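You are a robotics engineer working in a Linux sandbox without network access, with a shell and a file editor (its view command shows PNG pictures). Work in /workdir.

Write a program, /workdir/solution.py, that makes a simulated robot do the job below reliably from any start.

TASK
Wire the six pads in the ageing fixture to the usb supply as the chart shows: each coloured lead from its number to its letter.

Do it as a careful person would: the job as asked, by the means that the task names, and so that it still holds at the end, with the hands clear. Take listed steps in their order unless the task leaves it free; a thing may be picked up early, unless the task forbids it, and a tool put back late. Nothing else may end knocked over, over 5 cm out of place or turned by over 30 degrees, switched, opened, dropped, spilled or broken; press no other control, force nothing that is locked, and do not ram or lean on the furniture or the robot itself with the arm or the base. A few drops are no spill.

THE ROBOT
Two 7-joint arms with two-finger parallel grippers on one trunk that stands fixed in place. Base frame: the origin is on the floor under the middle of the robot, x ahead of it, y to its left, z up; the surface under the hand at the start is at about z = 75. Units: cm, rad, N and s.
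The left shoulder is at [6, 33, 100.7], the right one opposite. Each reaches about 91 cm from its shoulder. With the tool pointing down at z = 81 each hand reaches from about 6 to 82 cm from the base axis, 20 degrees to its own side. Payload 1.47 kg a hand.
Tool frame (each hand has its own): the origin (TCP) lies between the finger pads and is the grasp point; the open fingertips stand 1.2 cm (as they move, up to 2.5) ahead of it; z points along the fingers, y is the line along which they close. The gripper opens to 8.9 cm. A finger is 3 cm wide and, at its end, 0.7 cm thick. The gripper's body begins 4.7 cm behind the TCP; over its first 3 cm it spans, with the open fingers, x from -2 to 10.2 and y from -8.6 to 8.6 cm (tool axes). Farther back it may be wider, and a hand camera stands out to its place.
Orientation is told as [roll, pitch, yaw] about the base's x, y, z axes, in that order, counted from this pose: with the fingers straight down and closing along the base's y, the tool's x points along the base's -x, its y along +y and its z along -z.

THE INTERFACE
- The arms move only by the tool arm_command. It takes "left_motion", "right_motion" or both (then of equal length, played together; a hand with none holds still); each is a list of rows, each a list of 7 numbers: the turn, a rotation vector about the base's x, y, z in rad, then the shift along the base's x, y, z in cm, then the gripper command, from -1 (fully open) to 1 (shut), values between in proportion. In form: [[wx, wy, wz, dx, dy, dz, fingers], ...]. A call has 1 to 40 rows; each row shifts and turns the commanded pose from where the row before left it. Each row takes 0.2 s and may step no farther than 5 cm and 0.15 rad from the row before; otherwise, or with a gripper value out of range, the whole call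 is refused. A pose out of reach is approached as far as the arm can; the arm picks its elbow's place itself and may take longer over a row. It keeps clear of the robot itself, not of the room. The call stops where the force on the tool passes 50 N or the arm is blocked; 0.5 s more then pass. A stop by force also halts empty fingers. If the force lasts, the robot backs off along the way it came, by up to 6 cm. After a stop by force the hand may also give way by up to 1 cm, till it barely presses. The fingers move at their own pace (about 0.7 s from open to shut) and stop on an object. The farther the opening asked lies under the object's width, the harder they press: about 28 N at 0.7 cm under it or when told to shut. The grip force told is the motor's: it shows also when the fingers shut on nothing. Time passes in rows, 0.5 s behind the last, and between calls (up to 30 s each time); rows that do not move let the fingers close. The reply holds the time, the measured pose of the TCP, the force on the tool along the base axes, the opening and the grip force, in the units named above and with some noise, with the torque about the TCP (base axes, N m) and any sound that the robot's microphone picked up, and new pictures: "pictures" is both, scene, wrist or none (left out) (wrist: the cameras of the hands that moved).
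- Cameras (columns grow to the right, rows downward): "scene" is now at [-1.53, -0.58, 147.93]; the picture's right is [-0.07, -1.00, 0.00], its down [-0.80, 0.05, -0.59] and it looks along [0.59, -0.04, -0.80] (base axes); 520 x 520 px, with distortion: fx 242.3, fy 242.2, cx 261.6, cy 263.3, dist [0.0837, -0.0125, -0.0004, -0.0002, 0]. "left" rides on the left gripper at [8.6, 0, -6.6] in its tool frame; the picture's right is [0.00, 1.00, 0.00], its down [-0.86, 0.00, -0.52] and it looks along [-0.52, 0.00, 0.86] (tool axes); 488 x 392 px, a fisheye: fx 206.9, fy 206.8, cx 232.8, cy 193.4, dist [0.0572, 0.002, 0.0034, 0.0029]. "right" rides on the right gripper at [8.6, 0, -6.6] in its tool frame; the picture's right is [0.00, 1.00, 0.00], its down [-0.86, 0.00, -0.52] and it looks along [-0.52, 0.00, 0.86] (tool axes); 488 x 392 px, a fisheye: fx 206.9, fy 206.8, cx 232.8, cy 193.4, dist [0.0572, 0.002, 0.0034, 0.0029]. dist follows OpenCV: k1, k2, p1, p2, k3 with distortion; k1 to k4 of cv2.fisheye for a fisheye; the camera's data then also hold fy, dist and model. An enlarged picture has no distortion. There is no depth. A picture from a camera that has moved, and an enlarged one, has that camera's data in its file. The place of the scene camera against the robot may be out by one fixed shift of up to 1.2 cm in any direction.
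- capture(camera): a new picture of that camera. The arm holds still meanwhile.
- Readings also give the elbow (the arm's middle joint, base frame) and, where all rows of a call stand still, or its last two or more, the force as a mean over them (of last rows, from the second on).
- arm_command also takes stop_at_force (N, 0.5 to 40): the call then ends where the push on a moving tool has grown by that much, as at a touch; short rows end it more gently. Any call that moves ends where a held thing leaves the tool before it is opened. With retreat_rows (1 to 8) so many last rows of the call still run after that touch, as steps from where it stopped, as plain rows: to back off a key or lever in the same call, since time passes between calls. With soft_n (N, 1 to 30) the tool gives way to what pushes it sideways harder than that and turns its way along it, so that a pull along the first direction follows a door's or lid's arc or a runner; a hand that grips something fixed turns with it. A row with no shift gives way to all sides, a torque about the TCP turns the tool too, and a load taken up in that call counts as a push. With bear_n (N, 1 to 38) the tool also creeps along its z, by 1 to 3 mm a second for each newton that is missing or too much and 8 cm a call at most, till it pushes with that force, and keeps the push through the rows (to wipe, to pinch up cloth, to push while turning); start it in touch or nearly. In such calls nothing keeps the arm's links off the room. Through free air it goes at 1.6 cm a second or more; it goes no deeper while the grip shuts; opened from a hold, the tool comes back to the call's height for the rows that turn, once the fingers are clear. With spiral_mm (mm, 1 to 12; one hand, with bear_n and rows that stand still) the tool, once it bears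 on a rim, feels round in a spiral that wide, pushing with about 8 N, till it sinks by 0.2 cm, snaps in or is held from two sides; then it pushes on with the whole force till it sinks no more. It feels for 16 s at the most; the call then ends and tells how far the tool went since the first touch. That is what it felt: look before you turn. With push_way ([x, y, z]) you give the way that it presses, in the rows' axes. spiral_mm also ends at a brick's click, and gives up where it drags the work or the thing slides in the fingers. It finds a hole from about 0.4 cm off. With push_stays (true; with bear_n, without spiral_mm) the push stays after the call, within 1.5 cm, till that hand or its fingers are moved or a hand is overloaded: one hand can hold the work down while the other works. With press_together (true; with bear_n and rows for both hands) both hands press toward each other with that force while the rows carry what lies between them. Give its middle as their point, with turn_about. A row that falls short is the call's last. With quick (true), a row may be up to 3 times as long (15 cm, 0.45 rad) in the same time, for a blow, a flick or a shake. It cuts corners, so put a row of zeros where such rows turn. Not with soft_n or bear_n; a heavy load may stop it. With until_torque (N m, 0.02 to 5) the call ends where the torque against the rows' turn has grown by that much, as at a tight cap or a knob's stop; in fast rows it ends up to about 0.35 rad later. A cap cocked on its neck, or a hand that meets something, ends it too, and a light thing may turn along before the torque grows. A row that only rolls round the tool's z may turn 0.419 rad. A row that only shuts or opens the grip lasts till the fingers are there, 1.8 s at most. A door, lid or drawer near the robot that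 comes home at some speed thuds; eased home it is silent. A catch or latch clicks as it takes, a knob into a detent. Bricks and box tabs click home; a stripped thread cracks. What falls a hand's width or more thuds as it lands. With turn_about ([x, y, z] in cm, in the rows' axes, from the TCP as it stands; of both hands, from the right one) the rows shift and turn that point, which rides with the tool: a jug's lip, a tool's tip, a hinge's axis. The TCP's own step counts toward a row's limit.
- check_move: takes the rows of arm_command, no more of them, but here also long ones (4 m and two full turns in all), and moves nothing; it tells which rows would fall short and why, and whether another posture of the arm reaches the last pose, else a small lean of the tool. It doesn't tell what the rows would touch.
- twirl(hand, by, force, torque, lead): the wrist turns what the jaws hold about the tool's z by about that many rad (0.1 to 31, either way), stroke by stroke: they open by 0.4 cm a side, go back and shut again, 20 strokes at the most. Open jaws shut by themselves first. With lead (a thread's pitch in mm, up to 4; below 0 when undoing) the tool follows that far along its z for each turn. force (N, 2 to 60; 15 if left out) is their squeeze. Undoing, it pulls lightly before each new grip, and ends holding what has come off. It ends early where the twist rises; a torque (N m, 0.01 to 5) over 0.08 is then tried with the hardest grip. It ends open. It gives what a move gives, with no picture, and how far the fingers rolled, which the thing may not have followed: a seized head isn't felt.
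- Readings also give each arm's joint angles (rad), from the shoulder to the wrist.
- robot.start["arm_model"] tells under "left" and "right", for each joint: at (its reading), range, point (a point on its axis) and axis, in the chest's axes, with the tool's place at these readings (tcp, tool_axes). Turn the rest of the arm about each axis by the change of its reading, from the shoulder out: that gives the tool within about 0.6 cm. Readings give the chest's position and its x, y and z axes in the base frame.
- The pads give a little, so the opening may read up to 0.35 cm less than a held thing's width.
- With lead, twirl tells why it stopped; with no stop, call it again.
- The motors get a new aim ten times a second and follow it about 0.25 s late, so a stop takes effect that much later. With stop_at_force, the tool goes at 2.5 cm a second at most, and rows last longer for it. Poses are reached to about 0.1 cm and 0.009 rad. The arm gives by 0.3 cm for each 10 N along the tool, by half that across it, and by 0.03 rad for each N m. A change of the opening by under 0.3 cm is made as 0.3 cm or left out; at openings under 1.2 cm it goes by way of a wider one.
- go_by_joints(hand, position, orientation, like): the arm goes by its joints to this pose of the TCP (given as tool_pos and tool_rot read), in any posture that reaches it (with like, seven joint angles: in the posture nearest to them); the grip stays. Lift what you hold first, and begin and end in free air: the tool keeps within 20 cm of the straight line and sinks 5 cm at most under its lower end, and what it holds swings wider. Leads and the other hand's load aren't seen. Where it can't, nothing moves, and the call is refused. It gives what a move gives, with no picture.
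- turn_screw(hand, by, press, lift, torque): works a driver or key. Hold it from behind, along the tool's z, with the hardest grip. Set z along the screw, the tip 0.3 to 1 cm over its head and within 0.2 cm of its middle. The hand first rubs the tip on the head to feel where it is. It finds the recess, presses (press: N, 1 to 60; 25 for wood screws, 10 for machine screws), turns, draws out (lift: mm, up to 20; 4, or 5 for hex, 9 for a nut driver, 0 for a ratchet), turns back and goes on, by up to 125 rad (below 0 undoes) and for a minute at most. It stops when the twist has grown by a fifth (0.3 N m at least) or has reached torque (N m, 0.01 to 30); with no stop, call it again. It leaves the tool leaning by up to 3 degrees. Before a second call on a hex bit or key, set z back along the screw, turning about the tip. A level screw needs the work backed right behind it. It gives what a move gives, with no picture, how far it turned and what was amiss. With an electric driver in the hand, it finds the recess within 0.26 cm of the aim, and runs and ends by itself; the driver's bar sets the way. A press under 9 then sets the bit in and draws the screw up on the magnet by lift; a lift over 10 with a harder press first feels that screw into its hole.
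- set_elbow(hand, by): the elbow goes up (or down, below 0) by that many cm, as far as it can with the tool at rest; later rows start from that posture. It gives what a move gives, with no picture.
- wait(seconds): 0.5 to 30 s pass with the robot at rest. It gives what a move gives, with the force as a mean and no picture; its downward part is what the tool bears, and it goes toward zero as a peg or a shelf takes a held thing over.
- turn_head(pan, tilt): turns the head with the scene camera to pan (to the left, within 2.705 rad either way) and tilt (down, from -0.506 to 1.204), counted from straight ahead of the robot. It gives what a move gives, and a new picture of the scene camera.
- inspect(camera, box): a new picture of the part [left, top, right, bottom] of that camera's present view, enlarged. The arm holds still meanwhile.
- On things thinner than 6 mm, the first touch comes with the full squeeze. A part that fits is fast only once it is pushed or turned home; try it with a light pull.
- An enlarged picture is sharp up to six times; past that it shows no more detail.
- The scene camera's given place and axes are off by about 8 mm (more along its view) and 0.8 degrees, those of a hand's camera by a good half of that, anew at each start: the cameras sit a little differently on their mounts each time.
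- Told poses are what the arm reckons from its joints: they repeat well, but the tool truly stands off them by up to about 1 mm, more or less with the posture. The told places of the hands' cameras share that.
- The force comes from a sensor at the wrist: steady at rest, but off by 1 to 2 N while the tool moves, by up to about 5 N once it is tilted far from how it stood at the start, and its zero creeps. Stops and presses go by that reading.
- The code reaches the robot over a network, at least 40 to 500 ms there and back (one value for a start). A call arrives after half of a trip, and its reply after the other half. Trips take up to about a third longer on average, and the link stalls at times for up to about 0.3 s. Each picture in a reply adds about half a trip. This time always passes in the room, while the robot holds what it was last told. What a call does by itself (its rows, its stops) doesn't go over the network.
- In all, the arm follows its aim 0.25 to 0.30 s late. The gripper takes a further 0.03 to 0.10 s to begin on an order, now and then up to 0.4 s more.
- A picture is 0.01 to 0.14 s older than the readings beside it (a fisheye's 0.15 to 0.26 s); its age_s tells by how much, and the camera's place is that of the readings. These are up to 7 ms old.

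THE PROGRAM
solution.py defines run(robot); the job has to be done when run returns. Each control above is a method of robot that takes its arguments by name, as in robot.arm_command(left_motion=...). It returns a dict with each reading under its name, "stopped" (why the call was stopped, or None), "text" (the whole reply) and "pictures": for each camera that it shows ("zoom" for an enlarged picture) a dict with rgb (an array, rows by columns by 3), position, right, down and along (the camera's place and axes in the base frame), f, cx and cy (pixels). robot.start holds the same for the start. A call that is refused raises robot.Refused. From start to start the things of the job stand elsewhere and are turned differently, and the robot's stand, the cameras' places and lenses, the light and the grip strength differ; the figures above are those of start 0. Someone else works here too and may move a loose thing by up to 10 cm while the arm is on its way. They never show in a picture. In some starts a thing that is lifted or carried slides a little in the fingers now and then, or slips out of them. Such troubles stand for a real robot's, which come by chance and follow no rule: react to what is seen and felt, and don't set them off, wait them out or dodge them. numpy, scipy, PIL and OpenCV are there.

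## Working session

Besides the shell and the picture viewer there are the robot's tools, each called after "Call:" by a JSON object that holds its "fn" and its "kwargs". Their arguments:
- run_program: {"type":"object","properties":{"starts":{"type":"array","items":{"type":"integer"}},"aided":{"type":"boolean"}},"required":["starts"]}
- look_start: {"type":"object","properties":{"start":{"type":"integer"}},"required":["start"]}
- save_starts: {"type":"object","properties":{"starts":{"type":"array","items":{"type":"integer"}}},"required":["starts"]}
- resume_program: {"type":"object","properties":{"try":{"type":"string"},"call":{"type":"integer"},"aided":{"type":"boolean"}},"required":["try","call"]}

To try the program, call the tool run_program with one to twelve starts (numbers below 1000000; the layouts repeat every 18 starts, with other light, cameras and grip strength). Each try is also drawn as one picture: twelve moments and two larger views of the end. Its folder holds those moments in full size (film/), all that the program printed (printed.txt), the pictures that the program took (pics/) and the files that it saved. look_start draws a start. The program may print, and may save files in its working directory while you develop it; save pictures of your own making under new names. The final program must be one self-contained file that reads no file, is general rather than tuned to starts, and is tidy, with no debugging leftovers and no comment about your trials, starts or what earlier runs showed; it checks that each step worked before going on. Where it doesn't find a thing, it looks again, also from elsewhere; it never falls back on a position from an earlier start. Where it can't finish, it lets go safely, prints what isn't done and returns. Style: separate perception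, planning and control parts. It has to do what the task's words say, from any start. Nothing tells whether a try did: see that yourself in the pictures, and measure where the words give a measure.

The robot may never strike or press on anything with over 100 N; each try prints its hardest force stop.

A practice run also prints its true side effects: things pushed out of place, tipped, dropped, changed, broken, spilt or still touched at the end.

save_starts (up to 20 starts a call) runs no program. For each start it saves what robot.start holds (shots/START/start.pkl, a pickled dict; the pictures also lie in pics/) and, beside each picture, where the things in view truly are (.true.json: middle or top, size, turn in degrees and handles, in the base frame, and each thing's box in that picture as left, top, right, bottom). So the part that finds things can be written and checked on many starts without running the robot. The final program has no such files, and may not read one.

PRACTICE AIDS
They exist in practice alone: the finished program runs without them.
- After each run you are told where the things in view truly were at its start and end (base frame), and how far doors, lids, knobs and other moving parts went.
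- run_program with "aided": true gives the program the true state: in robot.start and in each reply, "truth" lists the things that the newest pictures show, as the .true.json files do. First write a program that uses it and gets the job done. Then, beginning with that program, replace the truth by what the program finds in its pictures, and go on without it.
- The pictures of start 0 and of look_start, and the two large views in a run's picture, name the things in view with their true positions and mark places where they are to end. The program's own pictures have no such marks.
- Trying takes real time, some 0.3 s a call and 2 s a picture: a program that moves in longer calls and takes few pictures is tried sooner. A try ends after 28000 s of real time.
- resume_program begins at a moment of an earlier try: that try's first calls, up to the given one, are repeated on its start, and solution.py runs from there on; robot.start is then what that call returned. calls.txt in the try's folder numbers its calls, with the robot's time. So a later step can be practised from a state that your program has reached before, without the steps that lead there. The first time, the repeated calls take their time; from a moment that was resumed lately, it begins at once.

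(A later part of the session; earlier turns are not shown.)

Call:
{"fn": "run_program", "kwargs": {"starts": [1,3,6,7,8,9,11,12,13,14,16,17]}}

```text
start 1: the program ran to its end; ended at 1733 s after 784 calls; force stops 0; side effects: none; picture: runs/023_start1/film.png
truly, at the start (base frame, cm): red test lead middle [54.8, 1.9, 75.3]; wide red plug middle [52.6, -13.7, 75.4], turned -179.0 degrees; small red plug middle [56.9, -13.2, 75.4], turned 179.0 degrees; yellow test lead middle [39.3, -34.4, 75.2]; wide yellow plug middle [36.4, -19.2, 75.4], turned 3.0 degrees; small yellow plug middle [40.6, -18.9, 75.4], turned 3.0 degrees; blue test lead middle [55.3, -35.9, 75.3]; wide blue plug middle [55.9, -20.3, 75.4], turned -11.0 degrees; small blue plug middle [60.2, -21.3, 75.4], turned -11.0 degrees; white test lead middle [58.4, 9.2, 75.3]; wide white plug middle [54.7, -5.8, 75.4], turned 171.0 degrees; small white plug middle [58.9, -6.3, 75.4], turned 175.0 degrees; black test lead middle [54.1, 6.3, 75.4]; wide black plug middle [42.7, -5.3, 75.4], turned 144.0 degrees; small black plug middle [47.4, -6.8, 75.5], turned 140.0 degrees; orange test lead middle [53.3, -43.1, 75.3]
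truly, at the end (base frame, cm): red test lead middle [54.9, -15.9, 76.1]; wide red plug middle [53.7, -30.5, 75.9], turned -175.0 degrees; small red plug middle [48.5, -19.0, 76.5], turned 100.0 degrees; yellow test lead middle [39.3, -34.4, 75.2]; wide yellow plug middle [36.4, -19.2, 75.4], turned 3.0 degrees; small yellow plug middle [40.6, -18.9, 75.4], turned 3.0 degrees; blue test lead middle [52.7, -17.7, 75.9]; wide blue plug middle [62.0, 2.6, 79.2], turned -84.0 degrees; small blue plug middle [59.5, -21.1, 75.4], turned -8.0 degrees; white test lead middle [57.3, -18.3, 76.1]; wide white plug middle [61.8, -32.2, 75.5], turned -160.0 degrees; small white plug middle [62.1, -30.2, 79.1], turned -92.0 degrees; black test lead middle [55.1, -26.2, 76.8]; wide black plug middle [62.1, -6.2, 79.2], turned -89.0 degrees; small black plug middle [62.1, -43.8, 79.2], turned -88.0 degrees; orange test lead middle [58.7, -26.7, 77.7]
seated 6 actions 38 probes 9 pops 1

start 3: the program ran to its end; ended at 1570 s after 652 calls; force stops 0; side effects: none; picture: runs/023_start3/film.png
truly, at the start (base frame, cm): red test lead middle [34.7, 18.9, 75.3]; wide red plug middle [41.4, 5.3, 75.4], turned -146.0 degrees; small red plug middle [44.9, 7.7, 75.4], turned -146.0 degrees; yellow test lead middle [39.3, -29.7, 75.2]; wide yellow plug middle [32.1, -16.0, 75.4], turned 20.0 degrees; small yellow plug middle [36.1, -14.6, 75.4], turned 20.0 degrees; blue test lead middle [52.6, -21.6, 75.2]; wide blue plug middle [50.8, -6.9, 75.4], turned 13.0 degrees; small blue plug middle [54.9, -5.9, 75.4], turned 13.0 degrees; white test lead middle [54.8, 22.5, 75.2]; wide white plug middle [51.9, 7.3, 75.4], turned 177.0 degrees; small white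 plug middle [56.1, 7.0, 75.4], turned 177.0 degrees; black test lead middle [44.0, 28.2, 75.2]; wide black plug middle [33.9, 16.4, 75.4], turned 147.0 degrees; small black plug middle [37.4, 14.1, 75.4], turned 147.0 degrees; orange test lead middle [38.2, -22.5, 75.3]
truly, at the end (base frame, cm): red test lead middle [52.9, 3.2, 78.0]; wide red plug middle [57.1, 21.8, 79.2], turned -90.0 degrees; small red plug middle [57.1, -15.7, 79.2], turned -91.0 degrees; yellow test lead middle [47.5, 0.2, 76.8]; wide yellow plug middle [57.1, 17.3, 79.2], turned -89.0 degrees; small yellow plug middle [57.1, -11.2, 79.2], turned -89.0 degrees; blue test lead middle [51.4, -6.1, 76.6]; wide blue plug middle [57.1, 12.8, 79.2], turned -90.0 degrees; small blue plug middle [57.1, -24.7, 79.2], turned -92.0 degrees; white test lead middle [52.8, -1.7, 78.2]; wide white plug middle [57.1, 8.2, 79.2], turned -90.0 degrees; small white plug middle [57.1, -20.3, 79.2], turned -90.0 degrees; black test lead middle [50.9, -11.2, 78.1]; wide black plug middle [57.1, 3.7, 79.2], turned -90.0 degrees; small black plug middle [57.1, -33.7, 79.2], turned -91.0 degrees; orange test lead middle [49.0, -14.3, 77.3]
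seated 12 actions 24 probes 15 pops 0

start 6: the program ran to its end; ended at 1012 s after 521 calls; force stops 0; side effects: none; picture: runs/023_start6/film.png
truly, at the start (base frame, cm): red test lead middle [37.2, 34.9, 75.2]; wide red plug middle [39.4, 19.6, 75.4], turned -173.0 degrees; small red plug middle [43.3, 20.7, 75.4], turned -164.0 degrees; yellow test lead middle [36.2, -11.2, 75.2]; wide yellow plug middle [32.6, 2.5, 75.4], turned 28.0 degrees; small yellow plug middle [36.3, 4.5, 75.4], turned 28.0 degrees; blue test lead middle [52.6, -13.3, 75.2]; wide blue plug middle [50.9, 1.4, 75.4], turned 13.0 degrees; small blue plug middle [55.0, 2.3, 75.4], turned 13.0 degrees; white test lead middle [51.7, 26.5, 75.2]; wide white plug middle [50.1, 11.1, 75.4], turned -178.0 degrees; small white plug middle [54.3, 11.2, 75.4], turned -178.0 degrees; black test lead middle [34.4, 29.1, 75.3]; wide black plug middle [30.9, 13.8, 75.4], turned 174.0 degrees; small black plug middle [34.8, 13.8, 75.4], turned 178.0 degrees; orange test lead middle [40.9, -19.2, 75.2]
truly, at the end (base frame, cm): red test lead middle [46.3, 12.9, 77.0]; wide red plug middle [57.1, 31.7, 79.2], turned -90.0 degrees; small red plug middle [57.1, -5.7, 79.2], turned 90.0 degrees; yellow test lead middle [44.1, 10.9, 76.6]; wide yellow plug middle [57.1, 27.3, 79.1], turned -90.0 degrees; small yellow plug middle [57.1, -1.2, 79.2], turned -89.0 degrees; blue test lead middle [51.7, 3.9, 77.8]; wide blue plug middle [57.1, 22.8, 79.2], turned -90.0 degrees; small blue plug middle [57.1, -14.8, 79.2], turned 90.0 degrees; white test lead middle [51.8, 5.9, 76.4]; wide white plug middle [57.1, 18.3, 79.2], turned -90.0 degrees; small white plug middle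 [57.1, -10.2, 79.2], turned -91.0 degrees; black test lead middle [51.1, -4.8, 78.3]; wide black plug middle [57.1, 13.7, 79.2], turned -90.0 degrees; small black plug middle [57.1, -23.7, 79.2], turned -90.0 degrees; orange test lead middle [48.9, -9.0, 77.3]
seated 12 actions 18 probes 12 pops 0

start 7: the program ran to its end; ended at 1572 s after 734 calls; force stops 0; side effects: none; picture: runs/023_start7/film.png
truly, at the start (base frame, cm): red test lead middle [43.9, 16.8, 75.4]; wide red plug middle [39.2, 2.3, 75.4], turned 170.0 degrees; small red plug middle [43.3, 1.6, 75.4], turned 170.0 degrees; yellow test lead middle [29.2, -23.5, 75.2]; wide yellow plug middle [25.4, -8.5, 75.4], turned 6.0 degrees; small yellow plug middle [29.6, -8.0, 75.4], turned 6.0 degrees; blue test lead middle [41.8, -24.9, 75.2]; wide blue plug middle [44.6, -9.7, 75.4], turned -18.0 degrees; small blue plug middle [48.6, -11.0, 75.4], turned -18.0 degrees; white test lead middle [38.2, 25.1, 75.3]; wide white plug middle [43.9, 10.8, 75.4], turned -156.0 degrees; small white plug middle [47.6, 12.8, 75.4], turned -153.0 degrees; black test lead middle [32.3, 30.1, 75.3]; wide black plug middle [26.7, 16.0, 75.4], turned 169.0 degrees; small black plug middle [30.5, 14.4, 75.4], turned 167.0 degrees; orange test lead middle [39.7, -23.5, 75.4]
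truly, at the end (base frame, cm): red test lead middle [46.5, 8.0, 76.9]; wide red plug middle [52.0, 26.7, 79.2], turned -86.0 degrees; small red plug middle [52.1, -10.7, 79.1], turned -91.0 degrees; yellow test lead middle [42.0, 7.5, 77.8]; wide yellow plug middle [52.1, 22.3, 79.3], turned -90.0 degrees; small yellow plug middle [52.1, -6.2, 79.2], turned -90.0 degrees; blue test lead middle [42.6, 0.7, 76.6]; wide blue plug middle [52.1, 17.8, 79.2], turned -90.0 degrees; small blue plug middle [52.1, -19.6, 79.2], turned -93.0 degrees; white test lead middle [46.4, 4.1, 78.0]; wide white plug middle [52.1, 13.3, 79.2], turned -90.0 degrees; small white plug middle [52.1, -15.2, 79.2], turned -90.0 degrees; black test lead middle [42.0, -8.6, 76.9]; wide black plug middle [52.1, 8.8, 79.2], turned -90.0 degrees; small black plug middle [52.1, -28.7, 79.2], turned -90.0 degrees; orange test lead middle [44.5, -10.7, 77.5]
seated 12 actions 25 probes 18 pops 1

start 8: the program ran to its end; ended at 1716 s after 834 calls; force stops 0; side effects: none; picture: runs/023_start8/film.png
truly, at the start (base frame, cm): red test lead middle [54.3, 18.0, 75.3]; wide red plug middle [51.0, 3.3, 75.4], turned 169.0 degrees; small red plug middle [55.1, 2.5, 75.4], turned 169.0 degrees; yellow test lead middle [28.2, -18.6, 74.9]; wide yellow plug middle [32.6, -3.8, 75.4], turned -24.0 degrees; small yellow plug middle [36.5, -5.5, 75.4], turned -24.0 degrees; blue test lead middle [54.9, -24.9, 75.2]; wide blue plug middle [49.5, -10.4, 75.4], turned 12.0 degrees; small blue plug middle [53.6, -9.5, 75.4], turned 12.0 degrees; white test lead middle [49.2, 34.3, 75.2]; wide white plug middle [49.2, 18.8, 75.4], turned -172.0 degrees; small white plug middle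 [53.4, 19.3, 75.4], turned -172.0 degrees; black test lead middle [40.6, 28.4, 75.2]; wide black plug middle [34.7, 14.1, 75.4], turned 166.0 degrees; small black plug middle [38.8, 13.0, 75.4], turned 166.0 degrees; orange test lead middle [45.0, -17.9, 75.2]
truly, at the end (base frame, cm): red test lead middle [48.4, 11.1, 77.2]; wide red plug middle [57.0, 31.6, 79.2], turned -84.0 degrees; small red plug middle [57.1, -5.8, 79.2], turned -90.0 degrees; yellow test lead middle [43.8, 12.8, 76.8]; wide yellow plug middle [57.1, 27.3, 79.2], turned -90.0 degrees; small yellow plug middle [57.1, -1.2, 79.2], turned -91.0 degrees; blue test lead middle [47.2, -14.7, 78.6]; wide blue plug middle [51.0, -7.8, 75.9], turned -121.0 degrees; small blue plug middle [57.1, -14.6, 79.2], turned 87.0 degrees; white test lead middle [42.5, 1.5, 76.7]; wide white plug middle [43.7, 19.0, 75.4], turned 47.0 degrees; small white plug middle [57.1, -10.3, 79.2], turned 90.0 degrees; black test lead middle [52.6, -7.8, 78.7]; wide black plug middle [57.0, 13.6, 79.2], turned -86.0 degrees; small black plug middle [57.1, -23.8, 79.2], turned -90.0 degrees; orange test lead middle [47.6, -7.5, 76.5]
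seated 10 actions 35 probes 21 pops 3

start 9: the program ran to its end; ended at 1708 s after 747 calls; force stops 0; side effects: none; picture: runs/023_start9/film.png
truly, at the start (base frame, cm): red test lead middle [41.9, 28.4, 75.2]; wide red plug middle [37.8, 13.5, 75.4], turned 172.0 degrees; small red plug middle [41.9, 12.9, 75.4], turned 172.0 degrees; yellow test lead middle [23.3, -21.3, 75.0]; wide yellow plug middle [27.1, -6.4, 75.4], turned -22.0 degrees; small yellow plug middle [31.0, -7.9, 75.4], turned -22.0 degrees; blue test lead middle [49.4, -30.9, 75.2]; wide blue plug middle [44.4, -16.3, 75.4], turned 11.0 degrees; small blue plug middle [48.6, -15.5, 75.4], turned 11.0 degrees; white test lead middle [47.7, 24.9, 75.2]; wide white plug middle [45.6, 9.6, 75.4], turned 180.0 degrees; small white plug middle [49.8, 9.5, 75.4], turned 180.0 degrees; black test lead middle [28.7, 26.3, 75.2]; wide black plug middle [25.6, 11.1, 75.4], turned 176.0 degrees; small black plug middle [29.8, 10.8, 75.4], turned 176.0 degrees; orange test lead middle [34.4, -34.1, 75.2]
truly, at the end (base frame, cm): red test lead middle [46.0, 4.4, 77.7]; wide red plug middle [52.1, 21.8, 79.2], turned -90.0 degrees; small red plug middle [52.1, -15.7, 79.1], turned 89.0 degrees; yellow test lead middle [38.8, 2.8, 76.8]; wide yellow plug middle [52.1, 17.3, 79.2], turned -90.0 degrees; small yellow plug middle [52.1, -11.2, 79.2], turned -90.0 degrees; blue test lead middle [46.6, -6.5, 76.6]; wide blue plug middle [52.1, 12.8, 79.2], turned -89.0 degrees; small blue plug middle [52.1, -24.7, 79.2], turned -90.0 degrees; white test lead middle [47.5, -2.5, 76.4]; wide white plug middle [52.1, 8.2, 79.2], turned -87.0 degrees; small white plug middle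 [52.1, -20.2, 79.2], turned -92.0 degrees; black test lead middle [35.7, -12.7, 76.2]; wide black plug middle [20.5, 11.6, 74.3], turned 37.0 degrees; small black plug middle [52.1, -33.7, 79.2], turned -90.0 degrees; orange test lead middle [43.1, -18.2, 76.4]
seated 11 actions 52 probes 17 pops 0

start 11: the program ran to its end; ended at 779 s after 401 calls; force stops 0; side effects: none; picture: runs/023_start11/film.png
truly, at the start (base frame, cm): red test lead middle [37.2, 25.6, 75.2]; wide red plug middle [41.3, 10.8, 75.4], turned -157.0 degrees; small red plug middle [45.2, 12.4, 75.4], turned -157.0 degrees; yellow test lead middle [33.6, -13.9, 75.2]; wide yellow plug middle [30.2, 1.2, 75.4], turned 6.0 degrees; small yellow plug middle [34.4, 1.5, 75.4], turned 5.0 degrees; blue test lead middle [52.1, -17.0, 75.2]; wide blue plug middle [48.9, -2.7, 75.4], turned 20.0 degrees; small blue plug middle [52.8, -1.2, 75.4], turned 20.0 degrees; white test lead middle [49.1, 21.4, 75.2]; wide white plug middle [49.5, 5.9, 75.4], turned -171.0 degrees; small white plug middle [53.6, 6.5, 75.4], turned -171.0 degrees; black test lead middle [25.2, 25.1, 71.9]; wide black plug middle [31.2, 11.9, 75.5], turned -146.0 degrees; small black plug middle [34.5, 14.4, 75.5], turned -144.0 degrees; orange test lead middle [36.4, -21.7, 75.3]
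truly, at the end (base frame, cm): red test lead middle [48.5, 11.2, 77.1]; wide red plug middle [57.1, 26.8, 79.2], turned -90.0 degrees; small red plug middle [57.1, -10.7, 79.2], turned -91.0 degrees; yellow test lead middle [43.8, 7.7, 76.8]; wide yellow plug middle [57.1, 22.3, 79.2], turned -90.0 degrees; small yellow plug middle [57.1, -6.2, 79.2], turned -90.0 degrees; blue test lead middle [50.6, -0.7, 77.7]; wide blue plug middle [57.1, 17.8, 79.2], turned -90.0 degrees; small blue plug middle [57.1, -19.7, 79.2], turned -90.0 degrees; white test lead middle [48.5, -5.0, 78.0]; wide white plug middle [57.1, 13.2, 79.2], turned -90.0 degrees; small white plug middle [57.1, -15.3, 79.2], turned -90.0 degrees; black test lead middle [47.6, -9.9, 77.5]; wide black plug middle [57.1, 8.7, 79.2], turned -89.0 degrees; small black plug middle [57.1, -28.7, 79.2], turned -90.0 degrees; orange test lead middle [47.6, -12.5, 76.7]
seated 12 actions 13 probes 12 pops 0

start 12: the program ran to its end; ended at 1000 s after 493 calls; force stops 0; side effects: none; picture: runs/023_start12/film.png
truly, at the start (base frame, cm): red test lead middle [38.4, 17.5, 75.2]; wide red plug middle [39.7, 2.1, 75.4], turned -168.0 degrees; small red plug middle [43.8, 3.0, 75.4], turned -168.0 degrees; yellow test lead middle [26.3, -14.4, 75.2]; wide yellow plug middle [28.0, 1.0, 75.4], turned -14.0 degrees; small yellow plug middle [32.1, 0.0, 75.4], turned -14.0 degrees; blue test lead middle [47.6, -21.6, 75.2]; wide blue plug middle [44.9, -7.6, 75.4], turned 24.0 degrees; small blue plug middle [48.8, -5.9, 75.4], turned 24.0 degrees; white test lead middle [47.8, 29.8, 75.2]; wide white plug middle [46.0, 15.8, 75.4], turned 158.0 degrees; small white plug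 middle [49.9, 14.2, 75.4], turned 158.0 degrees; black test lead middle [28.5, 39.6, 75.2]; wide black plug middle [29.0, 24.1, 75.4], turned -170.0 degrees; small black plug middle [33.1, 24.8, 75.4], turned -170.0 degrees; orange test lead middle [37.5, -21.8, 75.2]
truly, at the end (base frame, cm): red test lead middle [45.6, 13.2, 77.2]; wide red plug middle [52.1, 31.8, 79.2], turned -90.0 degrees; small red plug middle [52.1, -5.8, 79.2], turned -90.0 degrees; yellow test lead middle [38.8, 12.8, 76.7]; wide yellow plug middle [52.1, 27.3, 79.2], turned -90.0 degrees; small yellow plug middle [52.1, -1.2, 79.2], turned -90.0 degrees; blue test lead middle [41.9, 5.4, 76.4]; wide blue plug middle [52.1, 22.8, 79.2], turned -90.0 degrees; small blue plug middle [52.1, -14.7, 79.2], turned -92.0 degrees; white test lead middle [49.2, 9.4, 76.9]; wide white plug middle [52.1, 18.3, 79.2], turned -90.0 degrees; small white plug middle [52.1, -10.3, 79.2], turned -90.0 degrees; black test lead middle [41.3, -4.7, 77.7]; wide black plug middle [52.1, 13.7, 79.2], turned -90.0 degrees; small black plug middle [52.1, -23.7, 79.2], turned -90.0 degrees; orange test lead middle [39.2, -6.0, 76.7]
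seated 12 actions 15 probes 24 pops 0

start 13: the program ran to its end; ended at 1057 s after 495 calls; force stops 1, the hardest at 50 N; side effects: none; picture: runs/023_start13/film.png
truly, at the start (base frame, cm): red test lead middle [48.7, 16.1, 75.2]; wide red plug middle [49.8, 0.6, 75.4], turned -168.0 degrees; small red plug middle [53.9, 1.5, 75.4], turned -168.0 degrees; yellow test lead middle [36.5, -41.5, 73.9]; wide yellow plug middle [42.1, -27.3, 75.5], turned -30.0 degrees; small yellow plug middle [45.7, -29.4, 75.4], turned -30.0 degrees; blue test lead middle [63.9, -43.4, 75.3]; wide blue plug middle [59.3, -29.2, 75.4], turned 17.0 degrees; small blue plug middle [63.3, -27.9, 75.4], turned 17.0 degrees; white test lead middle [60.4, 2.5, 75.2]; wide white plug middle [60.2, -13.3, 75.4], turned -157.0 degrees; small white plug middle [64.1, -11.7, 75.4], turned -157.0 degrees; black test lead middle [46.4, 3.1, 75.2]; wide black plug middle [46.0, -11.1, 75.4], turned 164.0 degrees; small black plug middle [50.0, -12.3, 75.4], turned 164.0 degrees; orange test lead middle [60.6, -35.4, 75.2]
truly, at the end (base frame, cm): red test lead middle [56.9, -6.8, 76.5]; wide red plug middle [67.1, 11.8, 79.2], turned -90.0 degrees; small red plug middle [67.1, -25.7, 79.2], turned 90.0 degrees; yellow test lead middle [57.5, -11.9, 76.9]; wide yellow plug middle [67.0, 7.2, 79.2], turned 93.0 degrees; small yellow plug middle [67.1, -21.2, 79.2], turned -90.0 degrees; blue test lead middle [59.3, -17.6, 76.7]; wide blue plug middle [67.1, 2.8, 79.2], turned -90.0 degrees; small blue plug middle [67.1, -34.6, 79.2], turned -94.0 degrees; white test lead middle [62.5, -13.5, 76.9]; wide white plug middle [67.0, -1.8, 79.2], turned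 -87.0 degrees; small white plug middle [67.1, -30.2, 79.2], turned -90.0 degrees; black test lead middle [58.3, -24.3, 76.8]; wide black plug middle [66.9, -6.6, 79.2], turned -78.0 degrees; small black plug middle [67.1, -43.7, 79.2], turned -90.0 degrees; orange test lead middle [59.8, -24.4, 77.3]
seated 12 actions 16 probes 12 pops 0

start 14: the program ran to its end; ended at 1177 s after 487 calls; force stops 0; side effects: none; picture: runs/023_start14/film.png
truly, at the start (base frame, cm): red test lead middle [46.3, 24.2, 75.2]; wide red plug middle [45.4, 8.8, 75.4], turned -175.0 degrees; small red plug middle [49.6, 9.1, 75.4], turned -175.0 degrees; yellow test lead middle [41.2, -25.9, 75.2]; wide yellow plug middle [42.6, -10.9, 75.4], turned -7.0 degrees; small yellow plug middle [46.8, -11.4, 75.4], turned -7.0 degrees; blue test lead middle [49.9, -39.4, 75.3]; wide blue plug middle [54.8, -24.9, 75.4], turned -23.0 degrees; small blue plug middle [58.6, -26.5, 75.4], turned -27.0 degrees; white test lead middle [53.8, 12.6, 75.2]; wide white plug middle [55.4, -2.8, 75.4], turned -166.0 degrees; small white plug middle [59.5, -1.9, 75.4], turned -166.0 degrees; black test lead middle [38.9, 19.9, 75.2]; wide black plug middle [37.9, 4.4, 75.4], turned -176.0 degrees; small black plug middle [42.1, 4.7, 75.4], turned -176.0 degrees; orange test lead middle [48.4, -33.7, 75.3]
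truly, at the end (base frame, cm): red test lead middle [51.4, -1.5, 76.8]; wide red plug middle [62.1, 16.8, 79.2], turned -90.0 degrees; small red plug middle [62.1, -20.7, 79.2], turned 89.0 degrees; yellow test lead middle [51.3, -2.4, 78.0]; wide yellow plug middle [62.0, 12.3, 79.2], turned -90.0 degrees; small yellow plug middle [62.1, -16.2, 79.2], turned -90.0 degrees; blue test lead middle [58.2, -11.4, 78.5]; wide blue plug middle [62.1, 7.8, 79.2], turned -90.0 degrees; small blue plug middle [59.0, -16.1, 75.4], turned -3.0 degrees; white test lead middle [55.2, -6.3, 77.3]; wide white plug middle [62.1, 3.2, 79.2], turned -90.0 degrees; small white plug middle [62.1, -25.2, 79.2], turned -90.0 degrees; black test lead middle [52.9, -19.9, 77.0]; wide black plug middle [62.1, -1.3, 79.2], turned -90.0 degrees; small black plug middle [62.1, -38.7, 79.2], turned -90.0 degrees; orange test lead middle [54.9, -22.3, 76.9]
no plug to take
seated 11 actions 24 probes 11 pops 0

start 16: the program ran to its end; ended at 1703 s after 847 calls; force stops 0; side effects: none; picture: runs/023_start16/film.png
truly, at the start (base frame, cm): red test lead middle [56.7, -0.1, 75.2]; wide red plug middle [60.3, -13.2, 75.4], turned 178.0 degrees; small red plug middle [64.5, -13.4, 75.4], turned 178.0 degrees; yellow test lead middle [47.2, -23.6, 75.3]; wide yellow plug middle [46.6, -9.1, 75.4], turned 13.0 degrees; small yellow plug middle [50.7, -8.1, 75.4], turned 13.0 degrees; blue test lead middle [64.3, -37.9, 75.2]; wide blue plug middle [58.7, -23.5, 75.4], turned 13.0 degrees; small blue plug middle [62.8, -22.5, 75.4], turned 13.0 degrees; white test lead middle [60.2, 11.8, 75.2]; wide white plug middle [59.8, -3.7, 75.4], turned -174.0 degrees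; small white plug middle [63.9, -3.2, 75.4], turned -174.0 degrees; black test lead middle [44.6, 15.8, 75.2]; wide black plug middle [45.1, 0.3, 75.4], turned -170.0 degrees; small black plug middle [49.3, 1.0, 75.4], turned -170.0 degrees; orange test lead middle [44.4, -31.4, 75.2]
truly, at the end (base frame, cm): red test lead middle [55.0, -5.1, 76.7]; wide red plug middle [49.9, 7.1, 75.9], turned -49.0 degrees; small red plug middle [67.1, -20.7, 79.2], turned -91.0 degrees; yellow test lead middle [56.4, -3.4, 77.0]; wide yellow plug middle [67.1, 12.3, 79.2], turned -90.0 degrees; small yellow plug middle [67.1, -16.2, 79.2], turned -90.0 degrees; blue test lead middle [58.3, -9.3, 76.9]; wide blue plug middle [67.1, 7.8, 79.2], turned -91.0 degrees; small blue plug middle [67.1, -29.6, 79.2], turned -95.0 degrees; white test lead middle [59.4, -7.8, 77.2]; wide white plug middle [67.0, 3.5, 79.2], turned -95.0 degrees; small white plug middle [67.1, -25.2, 79.2], turned -92.0 degrees; black test lead middle [56.2, -22.3, 76.1]; wide black plug middle [48.7, -9.3, 75.7], turned -26.0 degrees; small black plug middle [67.1, -38.7, 79.2], turned -90.0 degrees; orange test lead middle [60.0, -19.3, 77.1]
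seated 10 actions 37 probes 14 pops 2

start 17: the program ran to its end; ended at 1194 s after 634 calls; force stops 0; side effects: none; picture: runs/023_start17/film.png
truly, at the start (base frame, cm): red test lead middle [34.8, 26.9, 75.3]; wide red plug middle [41.6, 12.9, 75.4], turned -146.0 degrees; small red plug middle [45.3, 15.6, 75.5], turned -148.0 degrees; yellow test lead middle [40.6, -25.5, 75.4]; wide yellow plug middle [32.1, -13.0, 75.4], turned 19.0 degrees; small yellow plug middle [34.5, -11.1, 75.4], turned 25.0 degrees; blue test lead middle [54.3, -24.2, 75.2]; wide blue plug middle [49.4, -9.5, 75.4], turned 10.0 degrees; small blue plug middle [53.6, -8.7, 75.4], turned 10.0 degrees; white test lead middle [53.8, 20.0, 75.2]; wide white plug middle [50.4, 4.8, 75.4], turned 175.0 degrees; small white plug middle [54.5, 4.5, 75.4], turned 175.0 degrees; black test lead middle [41.9, 27.6, 75.3]; wide black plug middle [32.3, 15.6, 75.5], turned 150.0 degrees; small black plug middle [36.2, 13.0, 75.5], turned 149.0 degrees; orange test lead middle [40.9, -15.8, 75.2]
truly, at the end (base frame, cm): red test lead middle [54.2, 11.8, 79.6]; wide red plug middle [57.0, 26.7, 79.2], turned -87.0 degrees; small red plug middle [57.1, -10.6, 79.2], turned -94.0 degrees; yellow test lead middle [43.8, 7.7, 76.8]; wide yellow plug middle [57.1, 22.2, 79.3], turned -88.0 degrees; small yellow plug middle [57.1, -6.2, 79.2], turned -90.0 degrees; blue test lead middle [51.3, -3.4, 77.1]; wide blue plug middle [57.1, 17.8, 79.2], turned -90.0 degrees; small blue plug middle [57.1, -19.7, 79.2], turned -91.0 degrees; white test lead middle [53.1, 2.5, 76.5]; wide white plug middle [57.1, 13.3, 79.2], turned -90.0 degrees; small white plug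 middle [57.1, -15.2, 79.2], turned -90.0 degrees; black test lead middle [46.1, -10.6, 77.3]; wide black plug middle [57.1, 8.7, 79.2], turned -90.0 degrees; small black plug middle [57.1, -28.7, 79.2], turned -90.0 degrees; orange test lead middle [48.0, -11.7, 76.6]
seated 12 actions 21 probes 17 pops 1
```

```bash
cd /workdir && ls && wc -l src/*.py
```

```text
__pycache__
build.sh
cam.py
cl.py
dbg.py
dev.py
ed.py
exp1.py
exp2.py
exp3.py
exp30.py
exp31.py
exp32.py
exp4.py
exp5.py
exp6.py
exp7.py
expbase.py
gs.pkl
gs.py
hf.py
hv.py
lay.py
lib0.py
mont.py
ortho.py
ov.py
pics
probes.py
runs
shots
sm.py
solution.py
src
src_019
src_old
start0
survey
t1.py
t10.py
t2.py
t3.py
t4.py
t5.py
t6.py
t7.py
t8.py
t9.py
view
  146 src/10_camera.py
  213 src/20_bench.py
   38 src/25_calib.py
  242 src/30_plugs.py
   60 src/35_held.py
  416 src/40_plan.py
  160 src/50_control.py
   78 src/60_survey.py
  349 src/70_job.py
 1702 total
```

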